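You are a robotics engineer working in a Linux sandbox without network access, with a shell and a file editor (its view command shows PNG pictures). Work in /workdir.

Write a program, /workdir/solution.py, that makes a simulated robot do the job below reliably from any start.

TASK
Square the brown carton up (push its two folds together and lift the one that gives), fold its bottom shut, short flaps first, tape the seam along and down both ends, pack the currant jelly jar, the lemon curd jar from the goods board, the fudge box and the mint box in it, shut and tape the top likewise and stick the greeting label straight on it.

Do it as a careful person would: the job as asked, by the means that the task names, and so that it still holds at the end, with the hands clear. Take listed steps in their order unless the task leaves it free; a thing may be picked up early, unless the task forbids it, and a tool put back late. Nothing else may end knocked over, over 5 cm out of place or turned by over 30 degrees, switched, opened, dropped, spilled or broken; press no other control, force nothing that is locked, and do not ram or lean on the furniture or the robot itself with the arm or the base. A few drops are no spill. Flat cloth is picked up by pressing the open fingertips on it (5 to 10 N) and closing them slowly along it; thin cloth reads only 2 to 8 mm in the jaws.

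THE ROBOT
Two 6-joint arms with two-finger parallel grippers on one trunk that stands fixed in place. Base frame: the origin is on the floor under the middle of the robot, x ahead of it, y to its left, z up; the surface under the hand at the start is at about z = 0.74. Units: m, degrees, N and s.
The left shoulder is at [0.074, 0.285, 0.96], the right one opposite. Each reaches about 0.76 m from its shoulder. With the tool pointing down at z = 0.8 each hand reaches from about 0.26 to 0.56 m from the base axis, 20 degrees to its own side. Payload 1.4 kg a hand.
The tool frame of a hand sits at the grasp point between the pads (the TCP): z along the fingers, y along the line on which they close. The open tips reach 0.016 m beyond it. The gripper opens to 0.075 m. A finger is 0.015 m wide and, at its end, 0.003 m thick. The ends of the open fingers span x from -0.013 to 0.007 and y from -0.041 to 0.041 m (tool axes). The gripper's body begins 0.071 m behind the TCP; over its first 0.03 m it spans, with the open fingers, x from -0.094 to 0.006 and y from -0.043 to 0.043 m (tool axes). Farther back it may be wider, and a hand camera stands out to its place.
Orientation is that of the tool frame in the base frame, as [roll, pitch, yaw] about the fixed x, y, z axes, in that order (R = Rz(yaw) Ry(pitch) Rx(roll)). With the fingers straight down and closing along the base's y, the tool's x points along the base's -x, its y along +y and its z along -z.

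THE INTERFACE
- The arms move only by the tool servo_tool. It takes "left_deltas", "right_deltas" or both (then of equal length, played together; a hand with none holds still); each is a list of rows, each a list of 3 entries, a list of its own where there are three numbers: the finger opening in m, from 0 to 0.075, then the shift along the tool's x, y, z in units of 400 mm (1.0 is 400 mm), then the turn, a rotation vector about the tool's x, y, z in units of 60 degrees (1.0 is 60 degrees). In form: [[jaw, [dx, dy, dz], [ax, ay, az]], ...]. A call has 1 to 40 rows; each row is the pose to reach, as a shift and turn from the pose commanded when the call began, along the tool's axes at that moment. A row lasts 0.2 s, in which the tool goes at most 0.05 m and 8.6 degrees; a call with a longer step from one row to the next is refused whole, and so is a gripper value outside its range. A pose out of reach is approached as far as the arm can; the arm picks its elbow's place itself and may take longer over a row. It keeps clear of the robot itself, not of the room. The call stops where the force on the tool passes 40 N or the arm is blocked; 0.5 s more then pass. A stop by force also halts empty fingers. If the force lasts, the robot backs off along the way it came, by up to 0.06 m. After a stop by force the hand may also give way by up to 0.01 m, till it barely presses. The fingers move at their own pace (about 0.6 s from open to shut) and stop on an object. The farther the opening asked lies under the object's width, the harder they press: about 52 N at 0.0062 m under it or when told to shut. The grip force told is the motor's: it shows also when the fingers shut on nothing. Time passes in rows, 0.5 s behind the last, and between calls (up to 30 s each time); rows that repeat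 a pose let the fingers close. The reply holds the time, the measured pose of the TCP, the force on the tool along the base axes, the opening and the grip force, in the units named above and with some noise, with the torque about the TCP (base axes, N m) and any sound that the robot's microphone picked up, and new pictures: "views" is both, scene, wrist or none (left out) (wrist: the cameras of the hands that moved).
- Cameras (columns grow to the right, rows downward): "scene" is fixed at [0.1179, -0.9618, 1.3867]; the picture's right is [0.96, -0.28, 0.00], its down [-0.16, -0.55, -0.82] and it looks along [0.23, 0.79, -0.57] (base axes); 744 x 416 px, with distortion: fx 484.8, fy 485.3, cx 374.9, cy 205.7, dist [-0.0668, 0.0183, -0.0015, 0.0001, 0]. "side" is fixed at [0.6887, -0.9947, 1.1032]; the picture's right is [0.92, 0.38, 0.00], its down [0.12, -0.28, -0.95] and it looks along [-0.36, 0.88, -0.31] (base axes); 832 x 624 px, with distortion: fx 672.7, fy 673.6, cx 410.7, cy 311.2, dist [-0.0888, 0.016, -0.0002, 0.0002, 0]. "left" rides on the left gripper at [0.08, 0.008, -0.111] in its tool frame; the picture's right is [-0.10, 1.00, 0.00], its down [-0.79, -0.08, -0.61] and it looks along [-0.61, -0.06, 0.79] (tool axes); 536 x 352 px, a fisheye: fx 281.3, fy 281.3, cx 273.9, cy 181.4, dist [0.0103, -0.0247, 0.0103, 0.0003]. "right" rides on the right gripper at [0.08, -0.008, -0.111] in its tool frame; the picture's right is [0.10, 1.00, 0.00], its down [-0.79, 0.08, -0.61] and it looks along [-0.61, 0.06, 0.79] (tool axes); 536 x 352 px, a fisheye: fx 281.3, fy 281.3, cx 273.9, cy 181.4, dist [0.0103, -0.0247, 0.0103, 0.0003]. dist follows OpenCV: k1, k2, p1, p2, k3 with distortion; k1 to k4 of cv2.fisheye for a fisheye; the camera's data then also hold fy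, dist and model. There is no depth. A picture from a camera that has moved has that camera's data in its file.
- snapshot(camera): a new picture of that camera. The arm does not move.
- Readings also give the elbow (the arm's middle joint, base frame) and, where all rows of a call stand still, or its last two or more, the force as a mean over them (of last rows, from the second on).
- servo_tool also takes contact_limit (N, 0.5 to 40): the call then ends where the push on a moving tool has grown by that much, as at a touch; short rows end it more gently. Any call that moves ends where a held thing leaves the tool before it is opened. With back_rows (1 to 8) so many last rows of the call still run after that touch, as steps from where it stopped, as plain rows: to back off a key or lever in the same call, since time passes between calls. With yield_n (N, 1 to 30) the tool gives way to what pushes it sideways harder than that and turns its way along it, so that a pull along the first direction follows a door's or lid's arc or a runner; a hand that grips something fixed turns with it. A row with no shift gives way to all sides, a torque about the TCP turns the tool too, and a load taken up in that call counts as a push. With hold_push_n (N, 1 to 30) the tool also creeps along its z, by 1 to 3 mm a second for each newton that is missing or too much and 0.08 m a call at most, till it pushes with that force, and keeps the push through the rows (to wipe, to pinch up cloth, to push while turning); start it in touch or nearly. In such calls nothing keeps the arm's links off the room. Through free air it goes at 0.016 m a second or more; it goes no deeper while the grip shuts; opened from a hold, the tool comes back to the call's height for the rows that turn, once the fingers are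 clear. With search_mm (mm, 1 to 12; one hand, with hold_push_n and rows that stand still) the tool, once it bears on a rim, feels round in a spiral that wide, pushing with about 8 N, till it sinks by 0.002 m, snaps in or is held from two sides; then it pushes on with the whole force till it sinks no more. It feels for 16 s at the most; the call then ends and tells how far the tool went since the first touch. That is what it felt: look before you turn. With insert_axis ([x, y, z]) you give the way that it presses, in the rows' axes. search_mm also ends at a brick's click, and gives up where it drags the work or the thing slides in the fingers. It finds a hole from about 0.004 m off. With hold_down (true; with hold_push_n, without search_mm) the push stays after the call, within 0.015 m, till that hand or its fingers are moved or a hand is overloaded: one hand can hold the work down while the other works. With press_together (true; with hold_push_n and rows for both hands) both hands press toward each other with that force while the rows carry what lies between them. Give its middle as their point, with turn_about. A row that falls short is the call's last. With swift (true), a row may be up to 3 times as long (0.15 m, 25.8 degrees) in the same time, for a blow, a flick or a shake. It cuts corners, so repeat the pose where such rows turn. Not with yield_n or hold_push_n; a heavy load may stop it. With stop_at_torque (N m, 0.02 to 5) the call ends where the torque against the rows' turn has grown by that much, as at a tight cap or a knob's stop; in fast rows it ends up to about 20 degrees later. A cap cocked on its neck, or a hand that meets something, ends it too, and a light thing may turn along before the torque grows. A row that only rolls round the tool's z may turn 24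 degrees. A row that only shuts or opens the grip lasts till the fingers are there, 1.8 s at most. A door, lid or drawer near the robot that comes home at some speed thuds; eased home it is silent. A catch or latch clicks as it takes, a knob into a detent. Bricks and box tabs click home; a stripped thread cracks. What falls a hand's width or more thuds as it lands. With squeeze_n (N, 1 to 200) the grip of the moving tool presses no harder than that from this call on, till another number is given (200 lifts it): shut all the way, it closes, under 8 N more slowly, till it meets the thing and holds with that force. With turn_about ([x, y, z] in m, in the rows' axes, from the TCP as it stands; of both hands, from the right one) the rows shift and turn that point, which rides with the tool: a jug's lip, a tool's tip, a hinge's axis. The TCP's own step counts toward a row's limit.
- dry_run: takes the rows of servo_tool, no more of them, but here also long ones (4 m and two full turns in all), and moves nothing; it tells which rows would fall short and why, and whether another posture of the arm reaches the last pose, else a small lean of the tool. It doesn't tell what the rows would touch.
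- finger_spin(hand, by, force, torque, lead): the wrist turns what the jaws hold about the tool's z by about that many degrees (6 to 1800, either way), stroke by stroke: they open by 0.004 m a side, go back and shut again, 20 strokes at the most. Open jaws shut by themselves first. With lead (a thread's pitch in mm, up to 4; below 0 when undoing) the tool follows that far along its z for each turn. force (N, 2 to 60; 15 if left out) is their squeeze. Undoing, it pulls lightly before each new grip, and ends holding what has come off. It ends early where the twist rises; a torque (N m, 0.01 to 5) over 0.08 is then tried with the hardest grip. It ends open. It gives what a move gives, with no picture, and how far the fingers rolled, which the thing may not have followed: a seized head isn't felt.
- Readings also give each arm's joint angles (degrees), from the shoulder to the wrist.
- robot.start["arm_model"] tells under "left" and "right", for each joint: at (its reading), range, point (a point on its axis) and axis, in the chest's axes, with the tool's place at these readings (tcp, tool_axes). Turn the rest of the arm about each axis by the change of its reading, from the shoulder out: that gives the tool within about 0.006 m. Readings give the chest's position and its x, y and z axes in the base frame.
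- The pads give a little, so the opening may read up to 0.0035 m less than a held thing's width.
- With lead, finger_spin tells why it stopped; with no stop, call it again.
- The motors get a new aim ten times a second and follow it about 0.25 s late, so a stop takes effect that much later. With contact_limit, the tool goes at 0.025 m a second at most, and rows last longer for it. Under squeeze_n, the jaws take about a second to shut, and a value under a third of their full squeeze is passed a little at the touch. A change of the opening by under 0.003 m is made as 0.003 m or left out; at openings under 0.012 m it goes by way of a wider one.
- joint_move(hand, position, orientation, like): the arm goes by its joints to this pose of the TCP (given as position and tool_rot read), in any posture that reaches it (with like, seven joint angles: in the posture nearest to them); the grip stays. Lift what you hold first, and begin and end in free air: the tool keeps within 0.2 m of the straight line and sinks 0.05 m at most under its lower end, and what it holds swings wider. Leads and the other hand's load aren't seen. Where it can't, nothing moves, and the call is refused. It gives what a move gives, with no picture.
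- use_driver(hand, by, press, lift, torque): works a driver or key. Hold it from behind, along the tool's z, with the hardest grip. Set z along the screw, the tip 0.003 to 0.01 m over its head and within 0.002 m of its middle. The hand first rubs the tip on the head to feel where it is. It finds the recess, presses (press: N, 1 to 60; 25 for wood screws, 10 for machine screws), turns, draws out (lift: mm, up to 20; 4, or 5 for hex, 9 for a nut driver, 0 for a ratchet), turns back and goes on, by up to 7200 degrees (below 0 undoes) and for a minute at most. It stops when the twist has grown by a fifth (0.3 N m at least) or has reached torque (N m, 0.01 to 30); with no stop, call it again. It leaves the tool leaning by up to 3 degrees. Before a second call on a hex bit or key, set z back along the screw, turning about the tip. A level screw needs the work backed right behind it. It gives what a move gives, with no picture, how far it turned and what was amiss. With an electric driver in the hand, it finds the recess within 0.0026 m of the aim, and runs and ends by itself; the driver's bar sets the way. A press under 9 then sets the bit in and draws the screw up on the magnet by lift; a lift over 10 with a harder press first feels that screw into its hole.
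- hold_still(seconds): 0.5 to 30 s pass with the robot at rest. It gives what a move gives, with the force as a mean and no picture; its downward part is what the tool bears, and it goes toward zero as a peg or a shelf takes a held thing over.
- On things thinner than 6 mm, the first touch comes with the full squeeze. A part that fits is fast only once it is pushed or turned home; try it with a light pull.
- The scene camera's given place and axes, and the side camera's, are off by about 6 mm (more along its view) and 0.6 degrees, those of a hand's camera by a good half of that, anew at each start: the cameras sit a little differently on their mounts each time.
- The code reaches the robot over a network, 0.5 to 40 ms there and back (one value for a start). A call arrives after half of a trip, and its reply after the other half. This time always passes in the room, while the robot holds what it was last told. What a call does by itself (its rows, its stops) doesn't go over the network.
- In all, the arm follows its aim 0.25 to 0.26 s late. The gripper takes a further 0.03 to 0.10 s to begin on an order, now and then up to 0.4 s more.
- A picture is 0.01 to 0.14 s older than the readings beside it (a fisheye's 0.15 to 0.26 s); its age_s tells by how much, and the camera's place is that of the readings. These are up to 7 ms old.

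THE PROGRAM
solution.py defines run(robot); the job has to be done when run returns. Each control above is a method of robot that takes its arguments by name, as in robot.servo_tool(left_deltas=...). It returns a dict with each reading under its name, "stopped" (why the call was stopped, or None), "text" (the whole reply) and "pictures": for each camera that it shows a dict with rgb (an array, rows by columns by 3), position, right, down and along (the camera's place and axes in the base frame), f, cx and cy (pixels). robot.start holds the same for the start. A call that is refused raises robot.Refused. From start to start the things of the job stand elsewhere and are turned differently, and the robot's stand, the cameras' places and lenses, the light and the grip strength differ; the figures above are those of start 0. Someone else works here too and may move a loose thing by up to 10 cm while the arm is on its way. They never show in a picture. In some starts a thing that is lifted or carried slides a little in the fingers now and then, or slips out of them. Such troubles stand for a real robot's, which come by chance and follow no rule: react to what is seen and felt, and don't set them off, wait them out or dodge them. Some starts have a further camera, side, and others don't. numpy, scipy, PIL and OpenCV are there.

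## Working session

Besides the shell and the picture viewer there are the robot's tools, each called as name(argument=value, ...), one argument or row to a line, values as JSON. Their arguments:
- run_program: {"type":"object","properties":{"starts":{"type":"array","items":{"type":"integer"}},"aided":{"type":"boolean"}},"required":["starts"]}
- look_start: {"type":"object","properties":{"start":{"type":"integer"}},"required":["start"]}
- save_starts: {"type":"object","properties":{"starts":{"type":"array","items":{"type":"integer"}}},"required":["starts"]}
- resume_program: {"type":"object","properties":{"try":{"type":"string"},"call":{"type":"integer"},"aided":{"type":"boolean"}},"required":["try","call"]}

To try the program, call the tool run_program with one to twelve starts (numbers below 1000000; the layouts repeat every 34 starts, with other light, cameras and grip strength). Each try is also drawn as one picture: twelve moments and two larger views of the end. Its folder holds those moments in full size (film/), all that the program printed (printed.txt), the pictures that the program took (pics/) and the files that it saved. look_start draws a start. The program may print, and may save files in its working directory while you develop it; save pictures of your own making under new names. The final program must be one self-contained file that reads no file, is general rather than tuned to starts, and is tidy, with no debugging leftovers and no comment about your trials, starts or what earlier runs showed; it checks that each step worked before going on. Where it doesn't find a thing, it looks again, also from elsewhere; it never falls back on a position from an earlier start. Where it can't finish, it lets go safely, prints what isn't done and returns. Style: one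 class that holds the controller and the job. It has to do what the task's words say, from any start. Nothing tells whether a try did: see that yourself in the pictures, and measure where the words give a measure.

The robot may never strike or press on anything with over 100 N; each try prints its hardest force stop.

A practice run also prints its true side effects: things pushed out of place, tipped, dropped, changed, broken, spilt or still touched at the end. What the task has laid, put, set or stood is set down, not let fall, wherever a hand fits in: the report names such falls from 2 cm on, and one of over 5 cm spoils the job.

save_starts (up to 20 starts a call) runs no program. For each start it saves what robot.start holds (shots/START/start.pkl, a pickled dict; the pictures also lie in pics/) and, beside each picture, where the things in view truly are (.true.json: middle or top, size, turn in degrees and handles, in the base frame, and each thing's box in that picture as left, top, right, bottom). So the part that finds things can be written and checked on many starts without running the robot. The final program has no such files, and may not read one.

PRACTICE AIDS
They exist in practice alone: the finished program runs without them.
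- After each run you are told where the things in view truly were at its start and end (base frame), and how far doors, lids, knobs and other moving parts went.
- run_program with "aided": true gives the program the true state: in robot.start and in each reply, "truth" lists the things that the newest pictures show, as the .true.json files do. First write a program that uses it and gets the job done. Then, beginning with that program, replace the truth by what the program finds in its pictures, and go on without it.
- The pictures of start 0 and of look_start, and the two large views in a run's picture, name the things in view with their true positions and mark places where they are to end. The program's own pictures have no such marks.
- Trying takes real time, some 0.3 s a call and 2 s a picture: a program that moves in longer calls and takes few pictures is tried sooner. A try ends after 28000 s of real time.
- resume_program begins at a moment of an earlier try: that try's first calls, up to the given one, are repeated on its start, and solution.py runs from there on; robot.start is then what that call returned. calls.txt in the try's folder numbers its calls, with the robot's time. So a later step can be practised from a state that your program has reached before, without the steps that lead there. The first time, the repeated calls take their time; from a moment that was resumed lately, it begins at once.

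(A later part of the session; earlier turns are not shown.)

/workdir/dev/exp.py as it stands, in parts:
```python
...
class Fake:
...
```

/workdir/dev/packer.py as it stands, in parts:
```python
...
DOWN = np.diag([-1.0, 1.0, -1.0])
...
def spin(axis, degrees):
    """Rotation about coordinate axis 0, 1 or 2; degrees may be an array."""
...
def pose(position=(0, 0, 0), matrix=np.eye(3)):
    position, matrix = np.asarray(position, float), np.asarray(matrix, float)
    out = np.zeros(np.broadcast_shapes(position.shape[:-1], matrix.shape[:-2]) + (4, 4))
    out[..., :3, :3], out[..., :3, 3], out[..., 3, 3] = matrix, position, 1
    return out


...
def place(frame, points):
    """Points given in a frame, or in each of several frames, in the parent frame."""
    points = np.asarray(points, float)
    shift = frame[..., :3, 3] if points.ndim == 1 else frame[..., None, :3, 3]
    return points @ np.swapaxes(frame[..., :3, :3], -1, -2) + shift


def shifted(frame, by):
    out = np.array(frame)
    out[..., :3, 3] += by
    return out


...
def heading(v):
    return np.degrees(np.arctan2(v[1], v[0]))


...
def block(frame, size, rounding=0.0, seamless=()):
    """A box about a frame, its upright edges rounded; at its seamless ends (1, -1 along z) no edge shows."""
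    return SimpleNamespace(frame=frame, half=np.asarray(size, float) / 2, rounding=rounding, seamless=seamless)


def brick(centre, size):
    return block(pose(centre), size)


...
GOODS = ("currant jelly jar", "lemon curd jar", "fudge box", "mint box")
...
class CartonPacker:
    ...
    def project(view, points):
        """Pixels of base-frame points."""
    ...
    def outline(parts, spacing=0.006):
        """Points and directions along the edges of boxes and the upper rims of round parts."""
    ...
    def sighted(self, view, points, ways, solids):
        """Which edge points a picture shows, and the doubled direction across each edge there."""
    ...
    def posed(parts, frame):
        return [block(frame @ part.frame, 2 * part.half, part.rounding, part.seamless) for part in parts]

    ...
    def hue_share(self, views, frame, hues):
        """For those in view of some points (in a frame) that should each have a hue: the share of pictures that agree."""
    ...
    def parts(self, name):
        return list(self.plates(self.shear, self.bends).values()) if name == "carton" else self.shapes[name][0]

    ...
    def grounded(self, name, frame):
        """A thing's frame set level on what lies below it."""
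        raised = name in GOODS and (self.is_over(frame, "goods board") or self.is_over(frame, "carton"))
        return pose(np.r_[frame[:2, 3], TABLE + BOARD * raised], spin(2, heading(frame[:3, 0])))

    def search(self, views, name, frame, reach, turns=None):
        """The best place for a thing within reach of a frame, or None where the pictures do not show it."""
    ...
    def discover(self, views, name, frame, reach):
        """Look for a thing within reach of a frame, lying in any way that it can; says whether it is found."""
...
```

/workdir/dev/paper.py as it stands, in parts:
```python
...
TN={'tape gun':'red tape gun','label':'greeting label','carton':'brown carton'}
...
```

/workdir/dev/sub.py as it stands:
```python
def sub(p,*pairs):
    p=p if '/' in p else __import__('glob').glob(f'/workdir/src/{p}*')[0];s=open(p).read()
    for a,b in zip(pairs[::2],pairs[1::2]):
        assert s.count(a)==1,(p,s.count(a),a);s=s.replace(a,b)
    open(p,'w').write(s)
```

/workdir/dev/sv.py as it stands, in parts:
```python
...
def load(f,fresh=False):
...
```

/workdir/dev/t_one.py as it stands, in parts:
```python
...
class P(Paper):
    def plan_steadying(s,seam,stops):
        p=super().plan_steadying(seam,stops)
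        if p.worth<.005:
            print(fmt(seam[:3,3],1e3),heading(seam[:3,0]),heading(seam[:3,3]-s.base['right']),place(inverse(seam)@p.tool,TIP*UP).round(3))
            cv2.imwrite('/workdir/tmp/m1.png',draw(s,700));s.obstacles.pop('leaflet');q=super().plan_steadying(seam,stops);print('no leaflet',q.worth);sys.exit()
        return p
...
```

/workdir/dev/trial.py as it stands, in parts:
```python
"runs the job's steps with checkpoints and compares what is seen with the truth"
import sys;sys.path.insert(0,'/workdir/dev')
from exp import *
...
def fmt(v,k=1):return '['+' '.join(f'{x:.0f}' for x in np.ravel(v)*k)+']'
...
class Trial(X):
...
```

run_program(
  starts=[44,45,46,47],
  aided=true,
)

```text
start 44: the program ran to its end; ended at 233 s after 118 calls; force stops 0; side effects: currant jelly jar was let fall 3 cm into its place; picture: runs/085_start44/film.png
truly, at the start (base frame, m): brown carton middle [0.568, -0.224, 0.742], turned -118.0 degrees; currant jelly jar middle [0.438, 0.148, 0.784], turned 26.0 degrees; brown carton inside top [0.529, -0.203, 0.818], turned -118.0 degrees; lemon curd jar middle [0.519, 0.187, 0.784], turned 26.0 degrees; fudge box middle [0.479, 0.062, 0.769], turned 26.0 degrees; mint box middle [0.56, 0.101, 0.769], turned 26.0 degrees; greeting label middle [0.74, 0.054, 0.815], turned -89.0 degrees; brown carton back bottom flap middle [0.419, -0.315, 0.751], turned to 0.0 degrees (shut 90.0, open 0.0); brown carton right bottom flap middle [0.408, -0.343, 0.744], turned to -0.0 degrees (shut 90.0, open 0.0); brown carton front bottom flap middle [0.49, -0.182, 0.742], turned to 0.0 degrees (shut 90.0, open 0.0); brown carton left bottom flap middle [0.507, -0.158, 0.748], turned to 0.0 degrees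 (shut 90.0, open 0.0); brown carton back wall middle [0.498, -0.356, 0.751], turned to 178.0 degrees (shut 90.0, open 0.0); brown carton right wall middle [0.483, -0.383, 0.744], turned to 2.0 degrees (shut 90.0, open 0.0); brown carton left wall middle [0.582, -0.198, 0.748], turned to 2.0 degrees (shut 90.0, open 0.0); brown carton back top flap middle [0.576, -0.398, 0.751], turned to 0.0 degrees (shut 90.0, open 0.0)
truly, at the end (base frame, m): brown carton middle [0.568, -0.224, 0.742], turned -118.0 degrees; currant jelly jar middle [0.352, -0.004, 0.776], turned 33.0 degrees; brown carton inside top [0.529, -0.203, 0.818], turned -118.0 degrees; lemon curd jar middle [0.519, 0.187, 0.784], turned 26.0 degrees; fudge box middle [0.42, -0.078, 0.775], turned -60.0 degrees; mint box middle [0.56, 0.101, 0.769], turned 26.0 degrees; greeting label middle [0.74, 0.054, 0.815], turned -89.0 degrees; brown carton right bottom flap middle [0.408, -0.343, 0.744], turned to -0.0 degrees (shut 90.0, open 0.0); brown carton right wall middle [0.483, -0.383, 0.744], turned to 2.0 degrees (shut 90.0, open 0.0); brown carton back bottom flap middle [0.419, -0.315, 0.751], turned to 0.0 degrees (shut 90.0, open 0.0); brown carton back wall middle [0.498, -0.356, 0.751], turned to 178.0 degrees (shut 90.0, open 0.0); brown carton right top flap middle [0.558, -0.423, 0.744], turned to -0.0 degrees (shut 90.0, open 0.0); brown carton back top flap middle [0.576, -0.398, 0.751], turned to 0.0 degrees (shut 90.0, open 0.0); red tape gun middle [0.569, -0.604, 0.769], turned -1.0 degrees; brown carton front bottom flap middle [0.49, -0.182, 0.742], turned to 0.0 degrees (shut 90.0, open 0.0); goods board middle [0.499, 0.125, 0.744], turned 26.0 degrees
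truly, parts that move: brown carton back bottom flap turns from 90 (shut) to 0 (open) degrees: 0 at the start, 0 to 0 on the way, 0 at the end; brown carton right bottom flap turns from 90 (shut) to 0 (open) degrees: -0 at the start, -0 to -0 on the way, -0 at the end; brown carton front bottom flap turns from 90 (shut) to 0 (open) degrees: 0 at the start, 0 to 0 on the way, 0 at the end; brown carton left bottom flap turns from 90 (shut) to 0 (open) degrees: 0 at the start, 0 to 0 on the way, 0 at the end; brown carton back wall turns from 90 (shut) to 0 (open) degrees: 178 at the start, 178 to 178 on the way, 178 at the end; brown carton right wall turns from 90 (shut) to 0 (open) degrees: 2 at the start, 2 to 2 on the way, 2 at the end; brown carton left wall turns from 90 (shut) to 0 (open) degrees: 2 at the start, 2 to 2 on the way, 2 at the end; brown carton back top flap turns from 90 (shut) to 0 (open) degrees: 0 at the start, 0 to 0 on the way, 0 at the end
[29] 36s flat [532 -289 746] -118 err [-1 2 -0] [-0 0 0] shear 88/88 fit 0.00 
[29] 36s tip currant jelly jar jar left 0.003 [436 140] 30
[33] 82s w 0.0532
[46] 102s found currant jelly jar [442 126] err [6 -11] 0
[46] 102s LOCATED 2 currant jelly jar [0.0515 0.072  0.001 ] [442 126 748] 31 {'centre': [0.436, 0.137, 0.775], 'yaw': 30.0, 'tilt': 90}
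[48] 109s confirm currant jelly jar 1 fit 0.40 NO err[6 -11] 0
[51] 113s found currant jelly jar [445 117] err [9 -20] 0
[53] 118s confirm currant jelly jar 1 fit 0.39 NO err[9 -20] 0
[56] 122s found currant jelly jar [445 117] err [9 -20] 0
[76] 160s FAILED currant jelly jar Unfinished('the currant jelly jar has slipped out of the right hand') ['one:45', 'pack:2239', 'lift:1856', 'line:600', 'play:75', 'play:512', 'send:539', 'lose:554']
[82] 168s tip fudge box end left 0.007 [416 -80] 120
[87] 178s w 0.0494
[100] 201s found fudge box [415 -78] err [-3 -1] 0
[100] 201s LOCATED 2 fudge box [0.05  0.042 0.07 ] [415 -78 740] 120 {'centre': [0.418, -0.077, 0.775], 'yaw': -60.0, 'tilt': 90}
[107] 217s WOULD PACK fudge box [0.05  0.042 0.07 ] slot 
[116] 228s found fudge box [417 -79] err [-3 -1] 0
[118] 233s DONE {'centre': [0.42, -0.078, 0.775], 'yaw': -60.0, 'tilt': 90}

start 45: the program ran to its end; ended at 233 s after 122 calls; force stops 0; side effects: none; picture: runs/085_start45/film.png
truly, at the start (base frame, m): brown carton middle [0.473, -0.178, 0.742], turned -63.0 degrees; currant jelly jar middle [0.451, 0.036, 0.784], turned 97.0 degrees; brown carton inside top [0.434, -0.198, 0.818], turned -63.0 degrees; lemon curd jar middle [0.441, 0.125, 0.784], turned 97.0 degrees; fudge box middle [0.546, 0.047, 0.769], turned 97.0 degrees; mint box middle [0.536, 0.136, 0.769], turned 97.0 degrees; greeting label middle [0.66, 0.023, 0.815], turned -72.0 degrees; brown carton left bottom flap middle [0.384, -0.19, 0.748], turned to 0.0 degrees (shut 90.0, open 0.0); brown carton front bottom flap middle [0.394, -0.218, 0.742], turned to 0.0 degrees (shut 90.0, open 0.0); brown carton left wall middle [0.46, -0.151, 0.748], turned to 2.0 degrees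 (shut 90.0, open 0.0); brown carton left top flap middle [0.536, -0.113, 0.748], turned to 0.0 degrees (shut 90.0, open 0.0); brown carton back bottom flap middle [0.462, -0.352, 0.751], turned to 0.0 degrees (shut 90.0, open 0.0); brown carton front top flap middle [0.553, -0.138, 0.742], turned to 0.0 degrees (shut 90.0, open 0.0); brown carton back wall middle [0.541, -0.312, 0.751], turned to 178.0 degrees (shut 90.0, open 0.0); brown carton right bottom flap middle [0.479, -0.377, 0.744], turned to -0.0 degrees (shut 90.0, open 0.0); goods board middle [0.493, 0.086, 0.744], turned 97.0 degrees
truly, at the end (base frame, m): brown carton middle [0.473, -0.178, 0.742], turned -63.0 degrees; currant jelly jar middle [0.451, 0.036, 0.784], turned 97.0 degrees; brown carton inside top [0.434, -0.198, 0.818], turned -63.0 degrees; lemon curd jar middle [0.313, 0.045, 0.776], turned 108.0 degrees; fudge box middle [0.546, 0.047, 0.769], turned 97.0 degrees; mint box middle [0.309, -0.06, 0.765], turned 92.0 degrees; greeting label middle [0.66, 0.023, 0.815], turned -72.0 degrees; brown carton back bottom flap middle [0.462, -0.352, 0.751], turned to 0.0 degrees (shut 90.0, open 0.0); brown carton right bottom flap middle [0.479, -0.377, 0.744], turned to -0.0 degrees (shut 90.0, open 0.0); brown carton back wall middle [0.541, -0.312, 0.751], turned to 178.0 degrees (shut 90.0, open 0.0); red tape gun middle [0.597, -0.58, 0.769], turned 1.0 degrees; brown carton front bottom flap middle [0.394, -0.218, 0.742], turned to 0.0 degrees (shut 90.0, open 0.0); brown carton left bottom flap middle [0.384, -0.19, 0.748], turned to 0.0 degrees (shut 90.0, open 0.0); brown carton back top flap middle [0.62, -0.272, 0.751], turned to 0.0 degrees (shut 90.0, open 0.0); brown carton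 left wall middle [0.46, -0.151, 0.748], turned to 2.0 degrees (shut 90.0, open 0.0)
truly, parts that move: brown carton left bottom flap turns from 90 (shut) to 0 (open) degrees: 0 at the start, 0 to 0 on the way, 0 at the end; brown carton front bottom flap turns from 90 (shut) to 0 (open) degrees: 0 at the start, 0 to 0 on the way, 0 at the end; brown carton left wall turns from 90 (shut) to 0 (open) degrees: 2 at the start, 2 to 2 on the way, 2 at the end; brown carton left top flap turns from 90 (shut) to 0 (open) degrees: 0 at the start, 0 to 0 on the way, 0 at the end; brown carton back bottom flap turns from 90 (shut) to 0 (open) degrees: 0 at the start, 0 to 0 on the way, 0 at the end; brown carton front top flap turns from 90 (shut) to 0 (open) degrees: 0 at the start, 0 to 0 on the way, 0 at the end; brown carton back wall turns from 90 (shut) to 0 (open) degrees: 178 at the start, 178 to 178 on the way, 178 at the end; brown carton right bottom flap turns from 90 (shut) to 0 (open) degrees: -0 at the start, -0 to -0 on the way, -0 at the end
[29] 36s flat [507 -247 746] -63 err [-1 -2 -0] [-0 0 0] shear 88/88 fit 0.00 
[29] 36s tip lemon curd jar jar left 0.008 [409 220] 30
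[33] 76s w 0.0532
[46] 99s found lemon curd jar [416 230] err [1 -2] 0
[46] 99s LOCATED 2 lemon curd jar [0.0515 0.072  0.001 ] [416 230 740] 31 {'centre': [0.415, 0.232, 0.766], 'yaw': 32.0, 'tilt': 90}
[66] 141s WOULD PACK lemon curd jar [0.0515 0.0515 0.0705] slot 
[75] 152s found lemon curd jar [314 43] err [1 -2] 0
[77] 156s DONE {'centre': [0.313, 0.045, 0.776], 'yaw': 108.0, 'tilt': 0}
[77] 156s tip mint box side left 0.008 [529 240] -150
[81] 163s w 0.0693
[94] 184s found mint box [525 241] err [2 -4] 18
[94] 184s LOCATED 2 mint box [0.042 0.07  0.05 ] [525 241 740] -150 {'centre': [0.523, 0.245, 0.765], 'yaw': -168.0, 'tilt': 90}
[111] 219s WOULD PACK mint box [0.042 0.07  0.05 ] slot 
[120] 230s found mint box [308 -61] err [-1 -1] -22
[122] 234s DONE {'centre': [0.309, -0.06, 0.765], 'yaw': 92.0, 'tilt': 90}

start 46: the program ran to its end; ended at 286 s after 139 calls; force stops 0; side effects: none; picture: runs/085_start46/film.png
truly, at the start (base frame, m): brown carton middle [0.466, -0.235, 0.742], turned -72.0 degrees; currant jelly jar middle [0.42, -0.006, 0.784], turned 138.0 degrees; brown carton inside top [0.424, -0.249, 0.818], turned -72.0 degrees; lemon curd jar middle [0.353, 0.054, 0.784], turned 138.0 degrees; fudge box middle [0.483, 0.064, 0.769], turned 138.0 degrees; mint box middle [0.416, 0.125, 0.769], turned 138.0 degrees; greeting label middle [0.666, 0.025, 0.815], turned -86.0 degrees; brown carton left bottom flap middle [0.376, -0.233, 0.748], turned to 0.0 degrees (shut 90.0, open 0.0); brown carton front bottom flap middle [0.382, -0.263, 0.742], turned to 0.0 degrees (shut 90.0, open 0.0); brown carton left wall middle [0.457, -0.206, 0.748], turned to 2.0 degrees (shut 90.0, open 0.0); brown carton left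 top flap middle [0.537, -0.179, 0.748], turned to 0.0 degrees (shut 90.0, open 0.0); goods board middle [0.418, 0.059, 0.744], turned 138.0 degrees; brown carton front top flap middle [0.55, -0.206, 0.742], turned to 0.0 degrees (shut 90.0, open 0.0); brown carton back bottom flap middle [0.429, -0.405, 0.751], turned to 0.0 degrees (shut 90.0, open 0.0); brown carton back wall middle [0.514, -0.377, 0.751], turned to 178.0 degrees (shut 90.0, open 0.0); brown carton right bottom flap middle [0.443, -0.432, 0.744], turned to -0.0 degrees (shut 90.0, open 0.0)
truly, at the end (base frame, m): brown carton middle [0.466, -0.235, 0.742], turned -72.0 degrees; currant jelly jar middle [0.42, -0.006, 0.784], turned 138.0 degrees; brown carton inside top [0.424, -0.249, 0.818], turned -72.0 degrees; lemon curd jar middle [0.379, -0.103, 0.776], turned -154.0 degrees; fudge box middle [0.311, -0.05, 0.765], turned -177.0 degrees; mint box middle [0.416, 0.125, 0.769], turned 138.0 degrees; greeting label middle [0.666, 0.025, 0.815], turned -86.0 degrees; brown carton back bottom flap middle [0.429, -0.405, 0.751], turned to 0.0 degrees (shut 90.0, open 0.0); brown carton right bottom flap middle [0.443, -0.432, 0.744], turned to -0.0 degrees (shut 90.0, open 0.0); brown carton back wall middle [0.514, -0.377, 0.751], turned to 178.0 degrees (shut 90.0, open 0.0); red tape gun middle [0.536, -0.609, 0.769], turned -4.0 degrees; brown carton front bottom flap middle [0.382, -0.263, 0.742], turned to 0.0 degrees (shut 90.0, open 0.0); brown carton left bottom flap middle [0.376, -0.233, 0.748], turned to 0.0 degrees (shut 90.0, open 0.0); brown carton back top flap middle [0.598, -0.349, 0.751], turned to 0.0 degrees (shut 90.0, open 0.0); brown carton left wall middle [0.457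, -0.206, 0.748], turned to 2.0 degrees (shut 90.0, open 0.0); brown carton front top flap middle [0.55, -0.206, 0.742], turned to 0.0 degrees (shut 90.0, open 0.0)
truly, parts that move: brown carton left bottom flap turns from 90 (shut) to 0 (open) degrees: 0 at the start, 0 to 0 on the way, 0 at the end; brown carton front bottom flap turns from 90 (shut) to 0 (open) degrees: 0 at the start, 0 to 0 on the way, 0 at the end; brown carton left wall turns from 90 (shut) to 0 (open) degrees: 2 at the start, 2 to 2 on the way, 2 at the end; brown carton left top flap turns from 90 (shut) to 0 (open) degrees: 0 at the start, 0 to 0 on the way, 0 at the end; brown carton front top flap turns from 90 (shut) to 0 (open) degrees: 0 at the start, 0 to 0 on the way, 0 at the end; brown carton back bottom flap turns from 90 (shut) to 0 (open) degrees: 0 at the start, 0 to 0 on the way, 0 at the end; brown carton back wall turns from 90 (shut) to 0 (open) degrees: 178 at the start, 178 to 178 on the way, 178 at the end; brown carton right bottom flap turns from 90 (shut) to 0 (open) degrees: -0 at the start, -0 to -0 on the way, -0 at the end
[29] 37s flat [484 -302 746] -71 err [-6 4 -0] [-0 0 0] shear 88/88 fit 0.00 
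[29] 37s tip fudge box side left -0.003 [540 140] 90
[33] 79s w 0.0696
[47] 105s found fudge box [539 143] err [-7 3] 14
[47] 105s LOCATED 2 fudge box [0.042 0.07  0.05 ] [539 143 740] 96 {'centre': [0.546, 0.14, 0.765], 'yaw': 82.0, 'tilt': 90}
[68] 153s WOULD PACK fudge box [0.042 0.07  0.05 ] slot 
[77] 165s found fudge box [304 -48] err [-7 2] -63
[79] 169s DONE {'centre': [0.311, -0.05, 0.765], 'yaw': -177.0, 'tilt': 90}
[79] 169s tip lemon curd jar jar left -0.002 [320 180] 0
[84] 181s w 0.0524
[97] 204s found lemon curd jar [315 183] err [-10 5] 0
[97] 204s LOCATED 2 lemon curd jar [0.0515 0.072  0.001 ] [315 183 740] -180 {'centre': [0.325, 0.178, 0.767], 'yaw': 0.0, 'tilt': 90}
[101] 216s confirm lemon curd jar 1 fit 0.27 NO err[-10 5] 0
[104] 220s found lemon curd jar [315 188] err [-10 10] 0
[126] 266s WOULD PACK lemon curd jar [0.0515 0.0515 0.0705] slot 
[135] 278s confirm lemon curd jar 1 fit 0.55 NO err[-5 3] 0
[137] 280s found lemon curd jar [372 -102] err [-7 1] 0
[139] 286s DONE {'centre': [0.379, -0.103, 0.776], 'yaw': -154.0, 'tilt': 180}

start 47: the program ran to its end; ended at 245 s after 123 calls; force stops 0; side effects: none; picture: runs/085_start47/film.png
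truly, at the start (base frame, m): brown carton middle [0.395, -0.176, 0.742], turned -68.0 degrees; currant jelly jar middle [0.284, 0.157, 0.784], turned -16.0 degrees; brown carton inside top [0.354, -0.193, 0.818], turned -68.0 degrees; lemon curd jar middle [0.371, 0.132, 0.784], turned -16.0 degrees; fudge box middle [0.258, 0.065, 0.769], turned -16.0 degrees; mint box middle [0.345, 0.041, 0.769], turned -16.0 degrees; greeting label middle [0.552, 0.072, 0.815], turned -111.0 degrees; goods board middle [0.315, 0.099, 0.744], turned -16.0 degrees; brown carton left bottom flap middle [0.305, -0.18, 0.748], turned to 0.0 degrees (shut 90.0, open 0.0); brown carton front bottom flap middle [0.313, -0.209, 0.742], turned to 0.0 degrees (shut 90.0, open 0.0); brown carton left wall middle [0.384, -0.148, 0.748], turned to 2.0 degrees (shut 90.0, open 0.0); brown carton left top flap middle [0.463, -0.116, 0.748], turned to 0.0 degrees (shut 90.0, open 0.0); brown carton front top flap middle [0.477, -0.143, 0.742], turned to 0.0 degrees (shut 90.0, open 0.0); label feeder middle [0.576, 0.063, 0.777], turned -111.0 degrees; brown carton back bottom flap middle [0.369, -0.348, 0.751], turned to 0.0 degrees (shut 90.0, open 0.0); brown carton back wall middle [0.451, -0.315, 0.751], turned to 178.0 degrees (shut 90.0, open 0.0)
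truly, at the end (base frame, m): brown carton middle [0.395, -0.176, 0.742], turned -68.0 degrees; currant jelly jar middle [0.28, -0.047, 0.776], turned -6.0 degrees; brown carton inside top [0.354, -0.193, 0.818], turned -68.0 degrees; lemon curd jar middle [0.371, 0.132, 0.784], turned -16.0 degrees; fudge box middle [0.258, 0.065, 0.769], turned -16.0 degrees; mint box middle [0.377, 0.054, 0.783], turned -81.0 degrees; greeting label middle [0.552, 0.072, 0.815], turned -111.0 degrees; brown carton right bottom flap middle [0.383, -0.375, 0.744], turned to -0.0 degrees (shut 90.0, open 0.0); brown carton back bottom flap middle [0.369, -0.348, 0.751], turned to 0.0 degrees (shut 90.0, open 0.0); red tape gun middle [0.478, -0.609, 0.769], turned -2.0 degrees; brown carton right wall middle [0.462, -0.343, 0.744], turned to 2.0 degrees (shut 90.0, open 0.0); brown carton back wall middle [0.451, -0.315, 0.751], turned to 178.0 degrees (shut 90.0, open 0.0); brown carton right top flap middle [0.541, -0.311, 0.744], turned to -0.0 degrees (shut 90.0, open 0.0); brown carton back top flap middle [0.533, -0.282, 0.751], turned to 0.0 degrees (shut 90.0, open 0.0); brown carton front bottom flap middle [0.313, -0.209, 0.742], turned to 0.0 degrees (shut 90.0, open 0.0); brown carton left bottom flap middle [0.305, -0.18, 0.748], turned to 0.0 degrees (shut 90.0, open 0.0)
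truly, parts that move: brown carton left bottom flap turns from 90 (shut) to 0 (open) degrees: 0 at the start, 0 to 0 on the way, 0 at the end; brown carton front bottom flap turns from 90 (shut) to 0 (open) degrees: 0 at the start, 0 to 0 on the way, 0 at the end; brown carton left wall turns from 90 (shut) to 0 (open) degrees: 2 at the start, 2 to 2 on the way, 2 at the end; brown carton left top flap turns from 90 (shut) to 0 (open) degrees: 0 at the start, 0 to 0 on the way, 0 at the end; brown carton front top flap turns from 90 (shut) to 0 (open) degrees: 0 at the start, 0 to 0 on the way, 0 at the end; brown carton back bottom flap turns from 90 (shut) to 0 (open) degrees: 0 at the start, 0 to 0 on the way, 0 at the end; brown carton back wall turns from 90 (shut) to 0 (open) degrees: 178 at the start, 178 to 178 on the way, 178 at the end; brown carton right wall turns from 90 (shut) to 0 (open) degrees: 2 at the start, 2 to 2 on the way, 2 at the end
[29] 36s flat [421 -239 746] -68 err [-2 6 -0] [-0 -0 1] shear 88/88 fit 0.00 
[29] 36s tip mint box end left 0.005 [477 160] 0
[33] 80s w 0.0494
[46] 103s found mint box [473 161] err [-4 5] 0
[46] 103s LOCATED 2 mint box [0.05  0.042 0.07 ] [473 161 740] 0 {'centre': [0.477, 0.156, 0.775], 'yaw': -180.0, 'tilt': 90}
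[65] 142s WOULD PACK mint box [0.05  0.042 0.07 ] slot 
[74] 152s found mint box [349 29] err [-3 6] 1
[76] 156s DONE {'centre': [0.352, 0.023, 0.783], 'yaw': -86.0, 'tilt': 90}
[76] 156s tip currant jelly jar jar left 0.008 [317 260] 30
[81] 166s w 0.0532
[94] 187s found currant jelly jar [319 269] err [-8 5] 0
[94] 187s LOCATED 2 currant jelly jar [0.0515 0.072  0.001 ] [319 269 740] 31 {'centre': [0.327, 0.264, 0.766], 'yaw': -149.0, 'tilt': 90}
[112] 230s WOULD PACK currant jelly jar [0.0515 0.0515 0.0705] slot 
[121] 241s found currant jelly jar [276 -42] err [-4 5] 0
[123] 245s DONE {'centre': [0.28, -0.047, 0.776], 'yaw': -6.0, 'tilt': 0}
```

```bash
cd /workdir && cat src/50_fit.py && ls runs/085_start44 runs/085_start46 runs/085_start44/pics | head -90
```

```text
    # ------------------------------------------------------------------ matching shapes to pictures

    @staticmethod
    def tones(rgb):
        """Redness, blueness and lightness of colours, on a log scale."""
        return np.log(rgb.astype(np.float32) + 10) @ np.float32([[1, 0, 0], [-1, -1, 1], [0, 1, 0]])

    def slopes(self, rgb):
        """Colour gradients as complex numbers (down the rows + i along them), in units of the picture's grain."""
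        tones = cv2.GaussianBlur(self.tones(rgb) * np.float32([1.5, 1.5, 1]), (0, 0), 0.9)
        slopes = cv2.Sobel(tones, -1, 0, 1) + np.complex64(1j) * cv2.Sobel(tones, -1, 1, 0)
        return slopes / (2 * np.median(np.linalg.norm(slopes[::3, ::3], axis=-1)) + 0.004)

    @staticmethod
    def edge_field(slopes, floor=1.0):
        """Strength and doubled direction of the edges, much the same for faint and for strong ones."""
        field = (slopes ** 2).sum(-1) / (cv2.GaussianBlur((np.abs(slopes) ** 2).sum(-1), (0, 0), 2.5) + floor)
        field = np.dstack([field.real, field.imag]).astype(np.float32)
        return field - cv2.GaussianBlur(field, (0, 0), 8)

    @staticmethod
    def outline(parts, spacing=0.006):
        """Points and directions along the edges of boxes and the upper rims of round parts."""
        points, ways = [], []
        for part in parts:
            half = part.half
            if part.rounding:
                axes = spin(2, np.linspace(0, 360, int(9 * half[0] / spacing) + 6, endpoint=False))
                lines = [(axes @ (half * [1, 0, 1]), axes[..., 1])]
            else:
                lines = []
                for axis, signs in itertools.product(np.flatnonzero(half > 0.005), [(1, 1), (1, -1), (-1, 1), (-1, -1)]):
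                    count, way = int(2 * half[axis] / spacing), np.eye(3)[axis]
                    along = ((np.arange(count) + 0.5) * 2 / count - 1)[:, None] * way
                    if axis or signs[1] not in part.seamless:
                        lines.append((half * (np.insert(signs, axis, 0) + along), np.tile(way, (count, 1))))
            points += [place(part.frame, line) for line, _ in lines]
            ways += [way @ part.frame[:3, :3].T for _, way in lines]
        return np.vstack(points), np.vstack(ways)

    @staticmethod
    def in_sight(eye, points, solids):
        """Which points have no solid between them and the eye."""
        free = np.ones(len(points), bool)
        for solid in solids:
            start = (points - solid.frame[:3, 3]) @ solid.frame[:3, :3]
            way = (eye - points) @ solid.frame[:3, :3] + 1e-12
            half = solid.half - 0.0002 - np.array([0.3, 0.3, 0]) * solid.rounding
            times = np.array([(-half - start) / way, (half - start) / way])
            enter, leave = times.min(0).max(1), times.max(0).min(1)
            free &= (enter > leave) | (leave < 0) | (enter > 1)
        return free

    def sighted(self, view, points, ways, solids):
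        """Which edge points a picture shows, and the doubled direction across each edge there."""
        uv = self.project(view, points)
        along = (self.project(view, points + 0.001 * ways) - uv) @ [1j, 1]
        seen = self.resample(view, points[None])[1][0] & self.in_sight(view.frame[:3, 3], points, solids)
        seen &= np.abs(along) * np.linalg.norm(points - view.frame[:3, 3], axis=1) > 0.0003 * view.focal[0]
        across = -(along[seen] / np.abs(along[seen])) ** 2
        return seen, np.c_[across.real, across.imag]

    def support(self, view, points, across, blur=0.0):
        """How well edge points [option, point] lie on a picture's edges, blurred by so many metres."""
        if not view.fields:
            view.fields[0] = self.edge_field(self.slopes(view.rgb))
        width = round(blur * view.focal[0] / np.linalg.norm(points[0].mean(0) - view.frame[:3, 3]))
        if width not in view.fields:
            view.fields[width] = cv2.GaussianBlur(view.fields[0], (0, 0), width) * np.hypot(1, width / 1.3)
        values, seen = self.resample(view, points, view.fields[width])
        return (values * across).sum(-1) * seen

    def occluders(self, name):
        return [box for key, box in self.obstacles.items() if not key.startswith((name, "table", "leaflet"))]

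    def match(self, views, name, parts, frame, reach=0.012, turn=6.0, finest=0.0015):
        """Slide and turn a shape on its level until its edges lie on the pictures': its frame and how well it fits."""
        steps = np.array(list(itertools.product(range(-3, 4), range(-3, 4), range(-3, 4) if turn else [0]))) / 3
        while True:
            local, ways = self.outline(parts, 0.006 if reach < 0.006 else 0.012)
            frames = pose(frame[:3, 3] + steps * [reach, reach, 0], spin(2, steps[:, 2] * turn) @ frame[:3, :3])
            solids = self.posed(parts, frame) + self.occluders(name)
            total, count = np.zeros(len(steps)), 0
            for view in views:
                seen, across = self.sighted(view, place(frame, local), ways @ frame[:3, :3].T, solids)
                if seen.any():
                    total += self.support(view, place(frames, local[seen]), across, reach / 4).sum(1)
                    count += seen.sum()
            frame = frames[np.argmax(total - 1e-6 * np.abs(steps).sum(1))]
            if reach < finest:
                return frame, total.max() / (count + 0.1 * len(local))
            reach, turn = reach / 2.5, turn / 2.5

    @staticmethod
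    def posed(parts, frame):
        return [block(frame @ part.frame, 2 * part.half, part.rounding, part.seamless) for part in parts]

    def level_field(self, views, points):
        """The edges that all pictures agree on at a level grid of points."""
        total, weights = 0, 0.5
        for view in views:
            rgb, seen = self.resample(view, points)
            steep = unit(view.frame[:3, 3] - points)[..., 2]
            weight = cv2.erode(np.float32(seen * np.clip(3 * steep - 1, 0, 1)), np.ones((5, 5)))[..., None]
            if weight.any():
                tones = cv2.GaussianBlur(self.tones(rgb) * np.float32([1.5, 1.5, 1]), (0, 0), 0.7)
                slopes = cv2.Sobel(tones, -1, 0, 1) + np.complex64(1j) * cv2.Sobel(tones, -1, 1, 0)
                total = total + weight * slopes / np.hypot(np.linalg.norm(slopes, axis=-1, keepdims=True), 0.15)
                weights = weights + weight
        return self.edge_field(total / weights + np.zeros(points.shape), 0.03)

    def likely_places(self, views, parts, frame, reach, turns):
        """Frames within reach of a given one at which a shape's top outline is seen, the likeliest first."""
        points, ways = self.outline(self.posed(parts, frame), 0.002)
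        top = (points[:, 2] > points[:, 2].max() - 0.013) & (np.abs(ways[:, 2]) < 0.2)
        top &= self.in_sight(frame[:3, 3] + 50 * UP, points, self.posed(parts, frame))
        level, points, ways = points[top, 2].mean(), (points[top] - frame[:3, 3]) @ [1, 1j, 0], ways[top] @ [1, 1j, 0]
        step = max(0.002, np.abs(points).max() / 65)
        half = int(np.abs(points).max() / step) + 3
        far = np.broadcast_to(reach, 2) + half * step
        grid = self.grid(pose(np.r_[frame[:2, 3], level]), (-far[0], far[0]), (-far[1], far[1]), step)
        field = cv2.GaussianBlur(self.level_field(views, grid), (0, 0), 0.8)
        angles = np.arange(-turns, turns + 0.01, 2.5 * np.degrees(1 / half))
        scores = []
        for turn in np.exp(1j * np.radians(angles)):
            at, across = points * turn / step + half * (1 + 1j), -(ways * turn) ** 2 / len(points)
            pattern = np.zeros((2 * half + 1, 2 * half + 1, 2), np.float32)
            np.add.at(pattern, (np.rint(at.real).astype(int), np.rint(at.imag).astype(int)), np.c_[across.real, across.imag])
            scores.append(cv2.matchTemplate(field, pattern, cv2.TM_CCORR))
        best, which = np.max(scores, 0), np.argmax(scores, 0)
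        peaks = sorted(zip(*np.nonzero(best >= cv2.dilate(best, np.ones((9, 9))))), key=lambda at: -best[at])[:25]
        return [(pose(np.r_[grid[i + half, j + half, :2], frame[2, 3]], spin(2, angles[which[i, j]]) @ frame[:3, :3]),
                 best[i, j]) for i, j in peaks]

    def hue_share(self, views, frame, hues):
        """For those in view of some points (in a frame) that should each have a hue: the share of pictures that agree."""
        shares = []
        for hue, point in hues:
            points, agree = self.grid(pose(place(frame, point)), (-0.005, 0.006), (-0.005, 0.006), 0.005), [[0] * 3]
            for view in views:
                rgb, seen = self.resample(view, points)
                agree.append((self.tones(rgb[seen]) - self.wood[view.name]) @ HUES[hue] > 1)
            shares += [np.concatenate(agree).mean()] * (sum(map(len, agree)) > 3)
        return shares or [0.0 if hues else 1.0]
runs/085_start44:
calls.txt
failed76.pkl
film
film.png
log.txt
pics
printed.txt
room.pkl
s0.pkl
solution.py
tip100.pkl
tip46.pkl
tipck100.pkl
tipck46.pkl

runs/085_start44/pics:
000_left.json
000_left.png
000_right.json
000_right.png
000_scene.json
000_scene.png
000_side.json
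000_side.png
005_left.json
005_left.png
006_right.json
006_right.png
008_left.json
008_left.png
009_right.json
009_right.png
012_left.json
012_left.png
013_right.json
013_right.png
015_left.json
015_left.png
016_right.json
016_right.png
019_left.json
019_left.png
020_right.json
020_right.png
023_left.json
023_left.png
024_right.json
024_right.png
026_left.json
026_left.png
027_right.json
027_right.png
030_left.json
030_left.png
031_right.json
031_right.png
033_left.json
033_left.png
034_right.json
034_right.png
054_left.json
054_left.png
056_left.json
056_left.png
059_left.json
059_left.png
062_left.json
062_left.png
065_left.json
065_left.png
068_left.json
068_left.png
085_right.json
085_right.png
118_left.json
118_left.png
120_left.json
120_left.png
125_right.json
125_right.png
138_right.json
138_right.png

runs/085_start46:
calls.txt
film
film.png
log.txt
pics
```

```bash
cd /workdir && cat > tmp/t2.py <<'EOF'
import sys;sys.path.insert(0,'/workdir/dev')
from trial import *
ims=[]
for f in ['085_start44/tip46','085_start45/tip46','085_start46/tip97','085_start47/tip94']:
    d=pickle.load(open(f'/workdir/runs/{f}.pkl','rb'));b=Trial(Fake(3),f.replace('tip','tipck'))
    name=b.fallen[0];t=d['truth'].get(TN.get(name,name))
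    for v in d['V']:
        uv=b.project(v,np.array([t['centre']]))[0].astype(int);im=cv2.getRectSubPix(v.rgb,(140,140),tuple(map(float,uv)));ims.append(cv2.resize(im,None,fx=2.5,fy=2.5,interpolation=cv2.INTER_CUBIC))
cv2.imwrite('/workdir/tmp/m1.png',np.vstack([np.hstack(ims[0::2]),np.hstack(ims[1::2])])[...,::-1])
EOF
cd tmp && OMP_NUM_THREADS=1 python3 t2.py
```

```text
(no output)
```

View /workdir/tmp/m1.png

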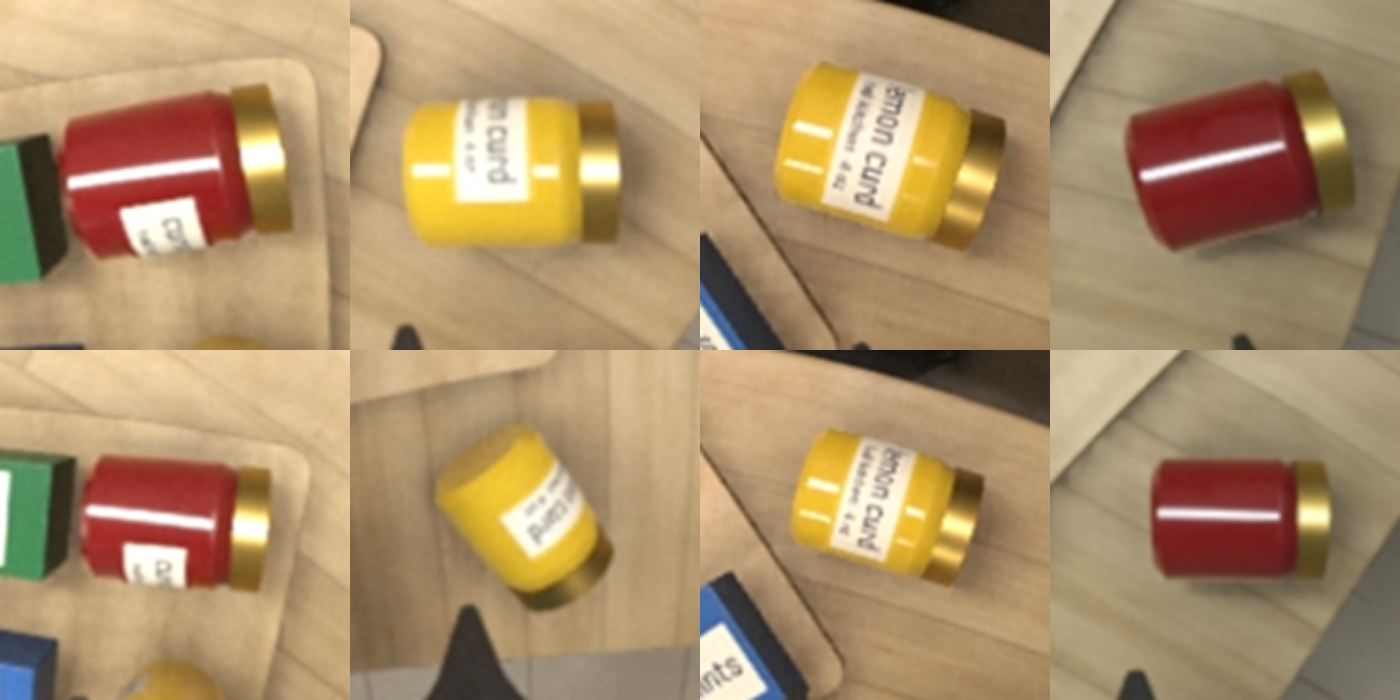

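```bash
cd /workdir && cat > tmp/e3.py <<'EOF'
import sys;sys.path.insert(0,'/workdir/dev')
from sub import sub
sub('00_','''# The other shapes that the goods may show after a fall, and a jar's own frame when it lies with its lid toward y.
TIPPED = {name: [([brick([0, 0, 0.026], [0.0515, 0.072, 0.001])], [(hue, (0, -0.028, 0.03))], 360)]
          for name, hue in zip(GOODS[:2], ("red", "yellow"))}
''','''# A jar's own frame when it lies with its lid toward y, and the other shapes that the goods may show after a fall.
LYING = pose([0, -0.036, 0.026], spin(0, -90))
LYING_JAR = [block(LYING @ pose([0, 0, 0.038]), [0.0515, 0.001, 0.068], seamless=(1, -1)),
             block(LYING @ pose([0, 0, 0.015], DOWN), [0.048, 0.048, 0.028], 0.024),
             block(LYING @ pose([0, 0, 0.065], DOWN), [0.0515, 0.0515, 0.012], 0.0257),
             block(LYING @ pose([0, 0, 0.065]), [0.0515, 0.0515, 0.012], 0.0257)]
TIPPED = {name: [(LYING_JAR, [(hue, (0, -0.026, 0.04))], 360)] for name, hue in zip(GOODS[:2], ("red", "yellow"))}
''','''LYING = pose([0, -0.036, 0.026], spin(0, -90))

# The hand''','''
# The hand''')
sub('50_','points[:, 2].max() - 0.013','points[:, 2].max() - 0.03')
sub('55_','''            if at is not None:
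                found.append((*self.rate(views, name, self.grounded(name, at), 0.008), shape))
''','''            for turn in [0, 180][:(at is not None) * (1 + (shape[0] is LYING_JAR))]:
                found.append((*self.rate(views, name, self.grounded(name, at) @ pose(matrix=spin(2, turn)), 0.008), shape))
''')
EOF
python3 tmp/e3.py; cat > tmp/t2.py <<'EOF'
import sys;sys.path.insert(0,'/workdir/dev')
from trial import *
import packer
ims=[]
class P(Trial):
    def rate(s,V,name,F,r):
        o=super().rate(V,name,F,r);print('   ',len(s.parts(name)),fmt(o[0][:3,3],1e3),round(heading(o[0][:3,0])),round(o[1],2));return o
for f in ['085_start44/tip46','085_start45/tip46','085_start46/tip97','085_start47/tip94','085_start44/tip100','085_start45/tip94','085_start46/tip47','085_start47/tip46']:
    d=pickle.load(open(f'/workdir/runs/{f}.pkl','rb'));b=P(Fake(3),f.replace('tip','tipck'))
    name=b.fallen[0];t=d['truth'].get(TN.get(name,name));print(f,name,t['centre'],t['yaw'])
    b.discover(d['V'],name,shifted(b.at[name],[.03,.02,0]),.13)
    for v in d['V']:
        im=v.rgb.copy();F=b.at[name];pts,ways=b.outline(b.parts(name),.003);pts=place(F,pts);seen,_=b.sighted(v,pts,ways@F[:3,:3].T,b.posed(b.parts(name),F))
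        uv=b.project(v,np.array([t['centre']]))[0].astype(int);im=cv2.getRectSubPix(v.rgb,(141,141),tuple(map(float,uv)));im=cv2.resize(im,None,fx=2.5,fy=2.5,interpolation=cv2.INTER_CUBIC)
        for p in b.project(v,pts[seen]):cv2.circle(im,tuple(((p-uv+70.5)*2.5).astype(int)),1,(0,0,255),-1)
        ims.append(im)
ims=ims[:8]
cv2.imwrite('/workdir/tmp/m1.png',np.vstack([np.hstack(ims[0::2]),np.hstack(ims[1::2])])[...,::-1])
EOF
cd tmp && OMP_NUM_THREADS=1 python3 t2.py
```

```text
085_start44/tip46 currant jelly jar [0.436, 0.137, 0.775] 30.0
    2 [434 128 748] 31 0.21
    4 [441 126 748] -150 0.76
    4 [441 127 748] 29 0.57
085_start45/tip46 lemon curd jar [0.415, 0.232, 0.766] 32.0
    2 [414 216 740] 31 0.25
    4 [416 228 740] 32 0.93
    4 [415 229 740] -149 0.68
085_start46/tip97 lemon curd jar [0.325, 0.178, 0.767] 0.0
    2 [315 189 740] -180 0.24
    4 [315 180 740] -1 1.05
    4 [315 185 740] 179 0.54
085_start47/tip94 currant jelly jar [0.327, 0.264, 0.766] -149.0
    2 [323 256 740] 31 0.26
    4 [378 300 740] -89 0.2
    4 [365 300 740] 92 0.11
085_start44/tip100 fudge box [0.418, -0.077, 0.775] -60.0
    1 [415 -78 740] 120 0.89
085_start45/tip94 mint box [0.523, 0.245, 0.765] -168.0
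    2 [529 242 740] -150 0.46
    1 [520 249 740] 120 0.54
    1 [525 241 740] -150 1.31
085_start46/tip47 fudge box [0.546, 0.14, 0.765] 82.0
    2 [539 146 740] 96 0.43
    1 [544 149 740] 5 0.51
    1 [539 143 740] 96 1.13
085_start47/tip46 mint box [0.477, 0.156, 0.775] -180.0
    2 [490 164 740] 91 0.43
    1 [473 161 740] 1 1.26
```

View /workdir/tmp/m1.png

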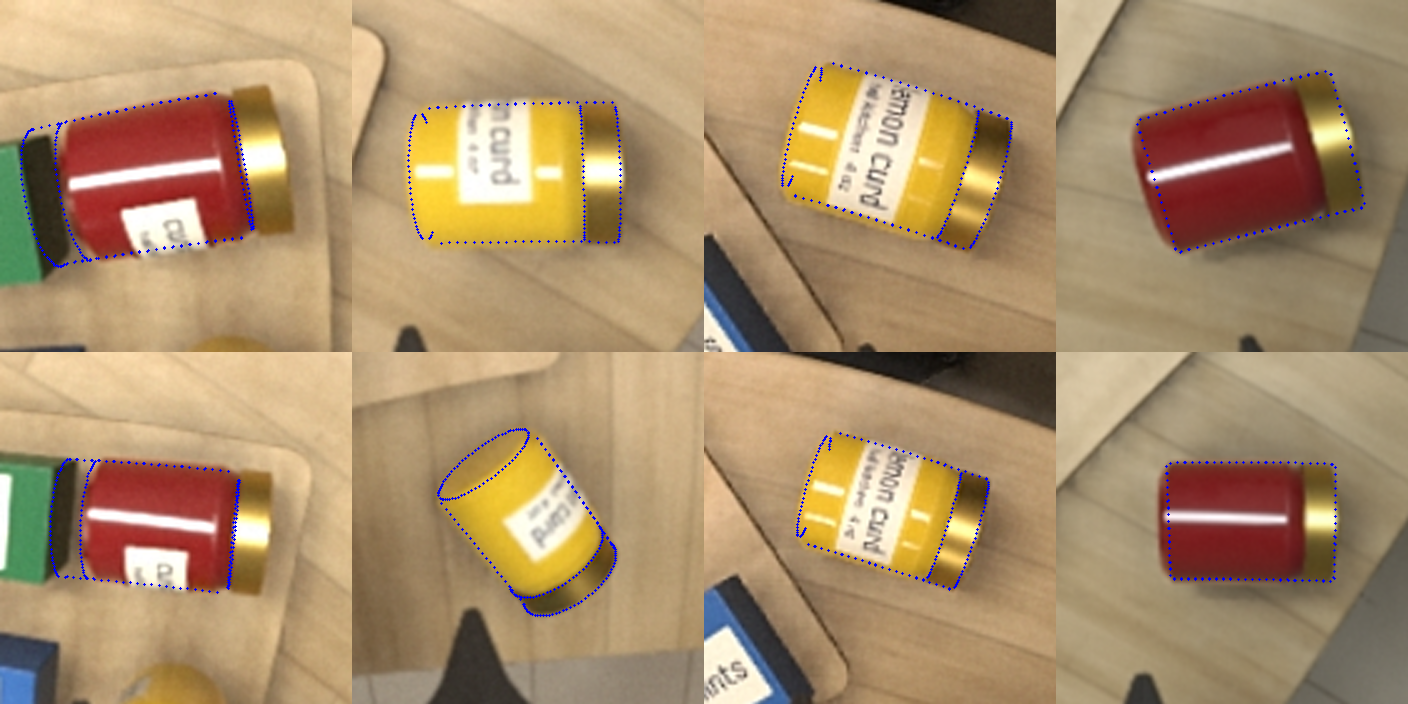

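```bash
cd /workdir && cat > tmp/e3.py <<'EOF'
import sys;sys.path.insert(0,'/workdir/dev')
from sub import sub
sub('00_','''[(hue, (0, -0.026, 0.04))], 360)] for name, hue in zip(GOODS[:2], ("red", "yellow"))}''','''[(hue, (0, -0.026, 0.04)), ("yellow", (0, 0.03, 0.042))], 360)]
          for name, hue in zip(GOODS[:2], ("red", "yellow"))}''')
sub('55_','''        """The best place for a thing within reach of a frame, or None where the pictures do not show it."""''','''        """The places within reach of a frame where the pictures may show a thing, the likeliest first."""''',
'''        if name == "label":
            places +=''','''        if name == "label" or parts is LYING_JAR:
            places +=''',
'''        return max(rated, key=lambda pair: pair[0])[1] if rated else None''','''        return [at for _, at in sorted(rated, key=lambda pair: -pair[0])]''',
'''            at = self.search(views, name, frame, reach)
            for turn in [0, 180][:(at is not None) * (1 + (shape[0] is LYING_JAR))]:
                found.append((*self.rate(views, name, self.grounded(name, at) @ pose(matrix=spin(2, turn)), 0.008), shape))
''','''            for at in self.search(views, name, frame, reach)[:4]:
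                at, fit = self.rate(views, name, self.grounded(name, at), 0.008)
                found.append((at, fit * (1 if min(self.hue_share(views, at, shape[1])) > 0.1 else 0.6), shape))
''','''                frame = self.search(views, name, start, (0.35, 0.6))
                frame, fit = (None, 0) if frame is None else self.rate(views, name, frame, 0.005)
''','''                places = self.search(views, name, start, (0.35, 0.6))
                frame, fit = self.rate(views, name, places[0], 0.005) if places else (None, 0)
''')
EOF
python3 tmp/e3.py; grep -n "search(" src/*.py; cd tmp; sed -i 's/print(.   .,len(s.parts(name)),\(.*\));return o/print("   ",len(s.parts(name)),fmt(F[:2,3],1e3),\1,np.round(s.hue_share(V,o[0],s.shapes[name][1]),2));return o/' t2.py; OMP_NUM_THREADS=1 python3 t2.py
```

```text
src/55_scene.py:32:    def search(self, views, name, frame, reach, turns=None):
src/55_scene.py:61:            for at in self.search(views, name, frame, reach)[:4]:
src/55_scene.py:87:                places = self.search(views, name, start, (0.35, 0.6))
085_start44/tip46 currant jelly jar [0.436, 0.137, 0.775] 30.0
    2 [434 128] [434 128 748] 31 0.21 [0.52]
    2 [420 150] [434 128 748] 31 0.21 [0.52]
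    2 [450 106] [462 78 748] 31 0.07 [0.]
085_start45/tip46 lemon curd jar [0.415, 0.232, 0.766] 32.0
    2 [418 210] [414 216 740] 31 0.25 [0.24]
    2 [396 242] [415 216 740] 31 0.25 [0.24]
    4 [418 222] [416 228 740] 32 0.93 [0.67 0.33]
    4 [418 222] [415 229 740] -149 0.68 [0.48 0.67]
085_start46/tip97 lemon curd jar [0.325, 0.178, 0.767] 0.0
    2 [315 203] [315 189 740] -180 0.24 [0.43]
    4 [315 179] [315 180 740] -1 1.05 [0.57 0.1 ]
    4 [315 179] [315 185 740] 179 0.76 [0.1  0.57]
085_start47/tip94 currant jelly jar [0.327, 0.264, 0.766] -149.0
    2 [323 257] [323 256 740] 31 0.26 [0.48]
    2 [309 279] [323 257 740] 31 0.26 [0.43]
085_start44/tip100 fudge box [0.418, -0.077, 0.775] -60.0
    1 [417 -78] [415 -78 740] 120 0.89 [0.43 0.52]
085_start45/tip94 mint box [0.523, 0.245, 0.765] -168.0
    2 [527 241] [529 242 740] -150 0.46 [0.86 0.86]
    1 [527 235] [520 249 740] 120 0.54 [0.62 0.43]
    1 [519 249] [520 249 740] 120 0.54 [0.62 0.43]
    1 [525 241] [525 241 740] -150 1.31 [0.57 0.62]
085_start46/tip47 fudge box [0.546, 0.14, 0.765] 82.0
    2 [539 143] [539 146 740] 96 0.43 [0.86 0.86]
    1 [543 147] [544 149 740] 5 0.51 [0.24 0.57]
    1 [531 145] [530 148 740] 7 0.46 [0.38 0.48]
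    1 [539 143] [539 143 740] 96 1.13 [0.57 0.57]
085_start47/tip46 mint box [0.477, 0.156, 0.775] -180.0
    2 [471 163] [490 164 740] 91 0.43 [0.86 0.  ]
    1 [473 161] [473 161 740] 1 1.26 [0.38 0.57]
```

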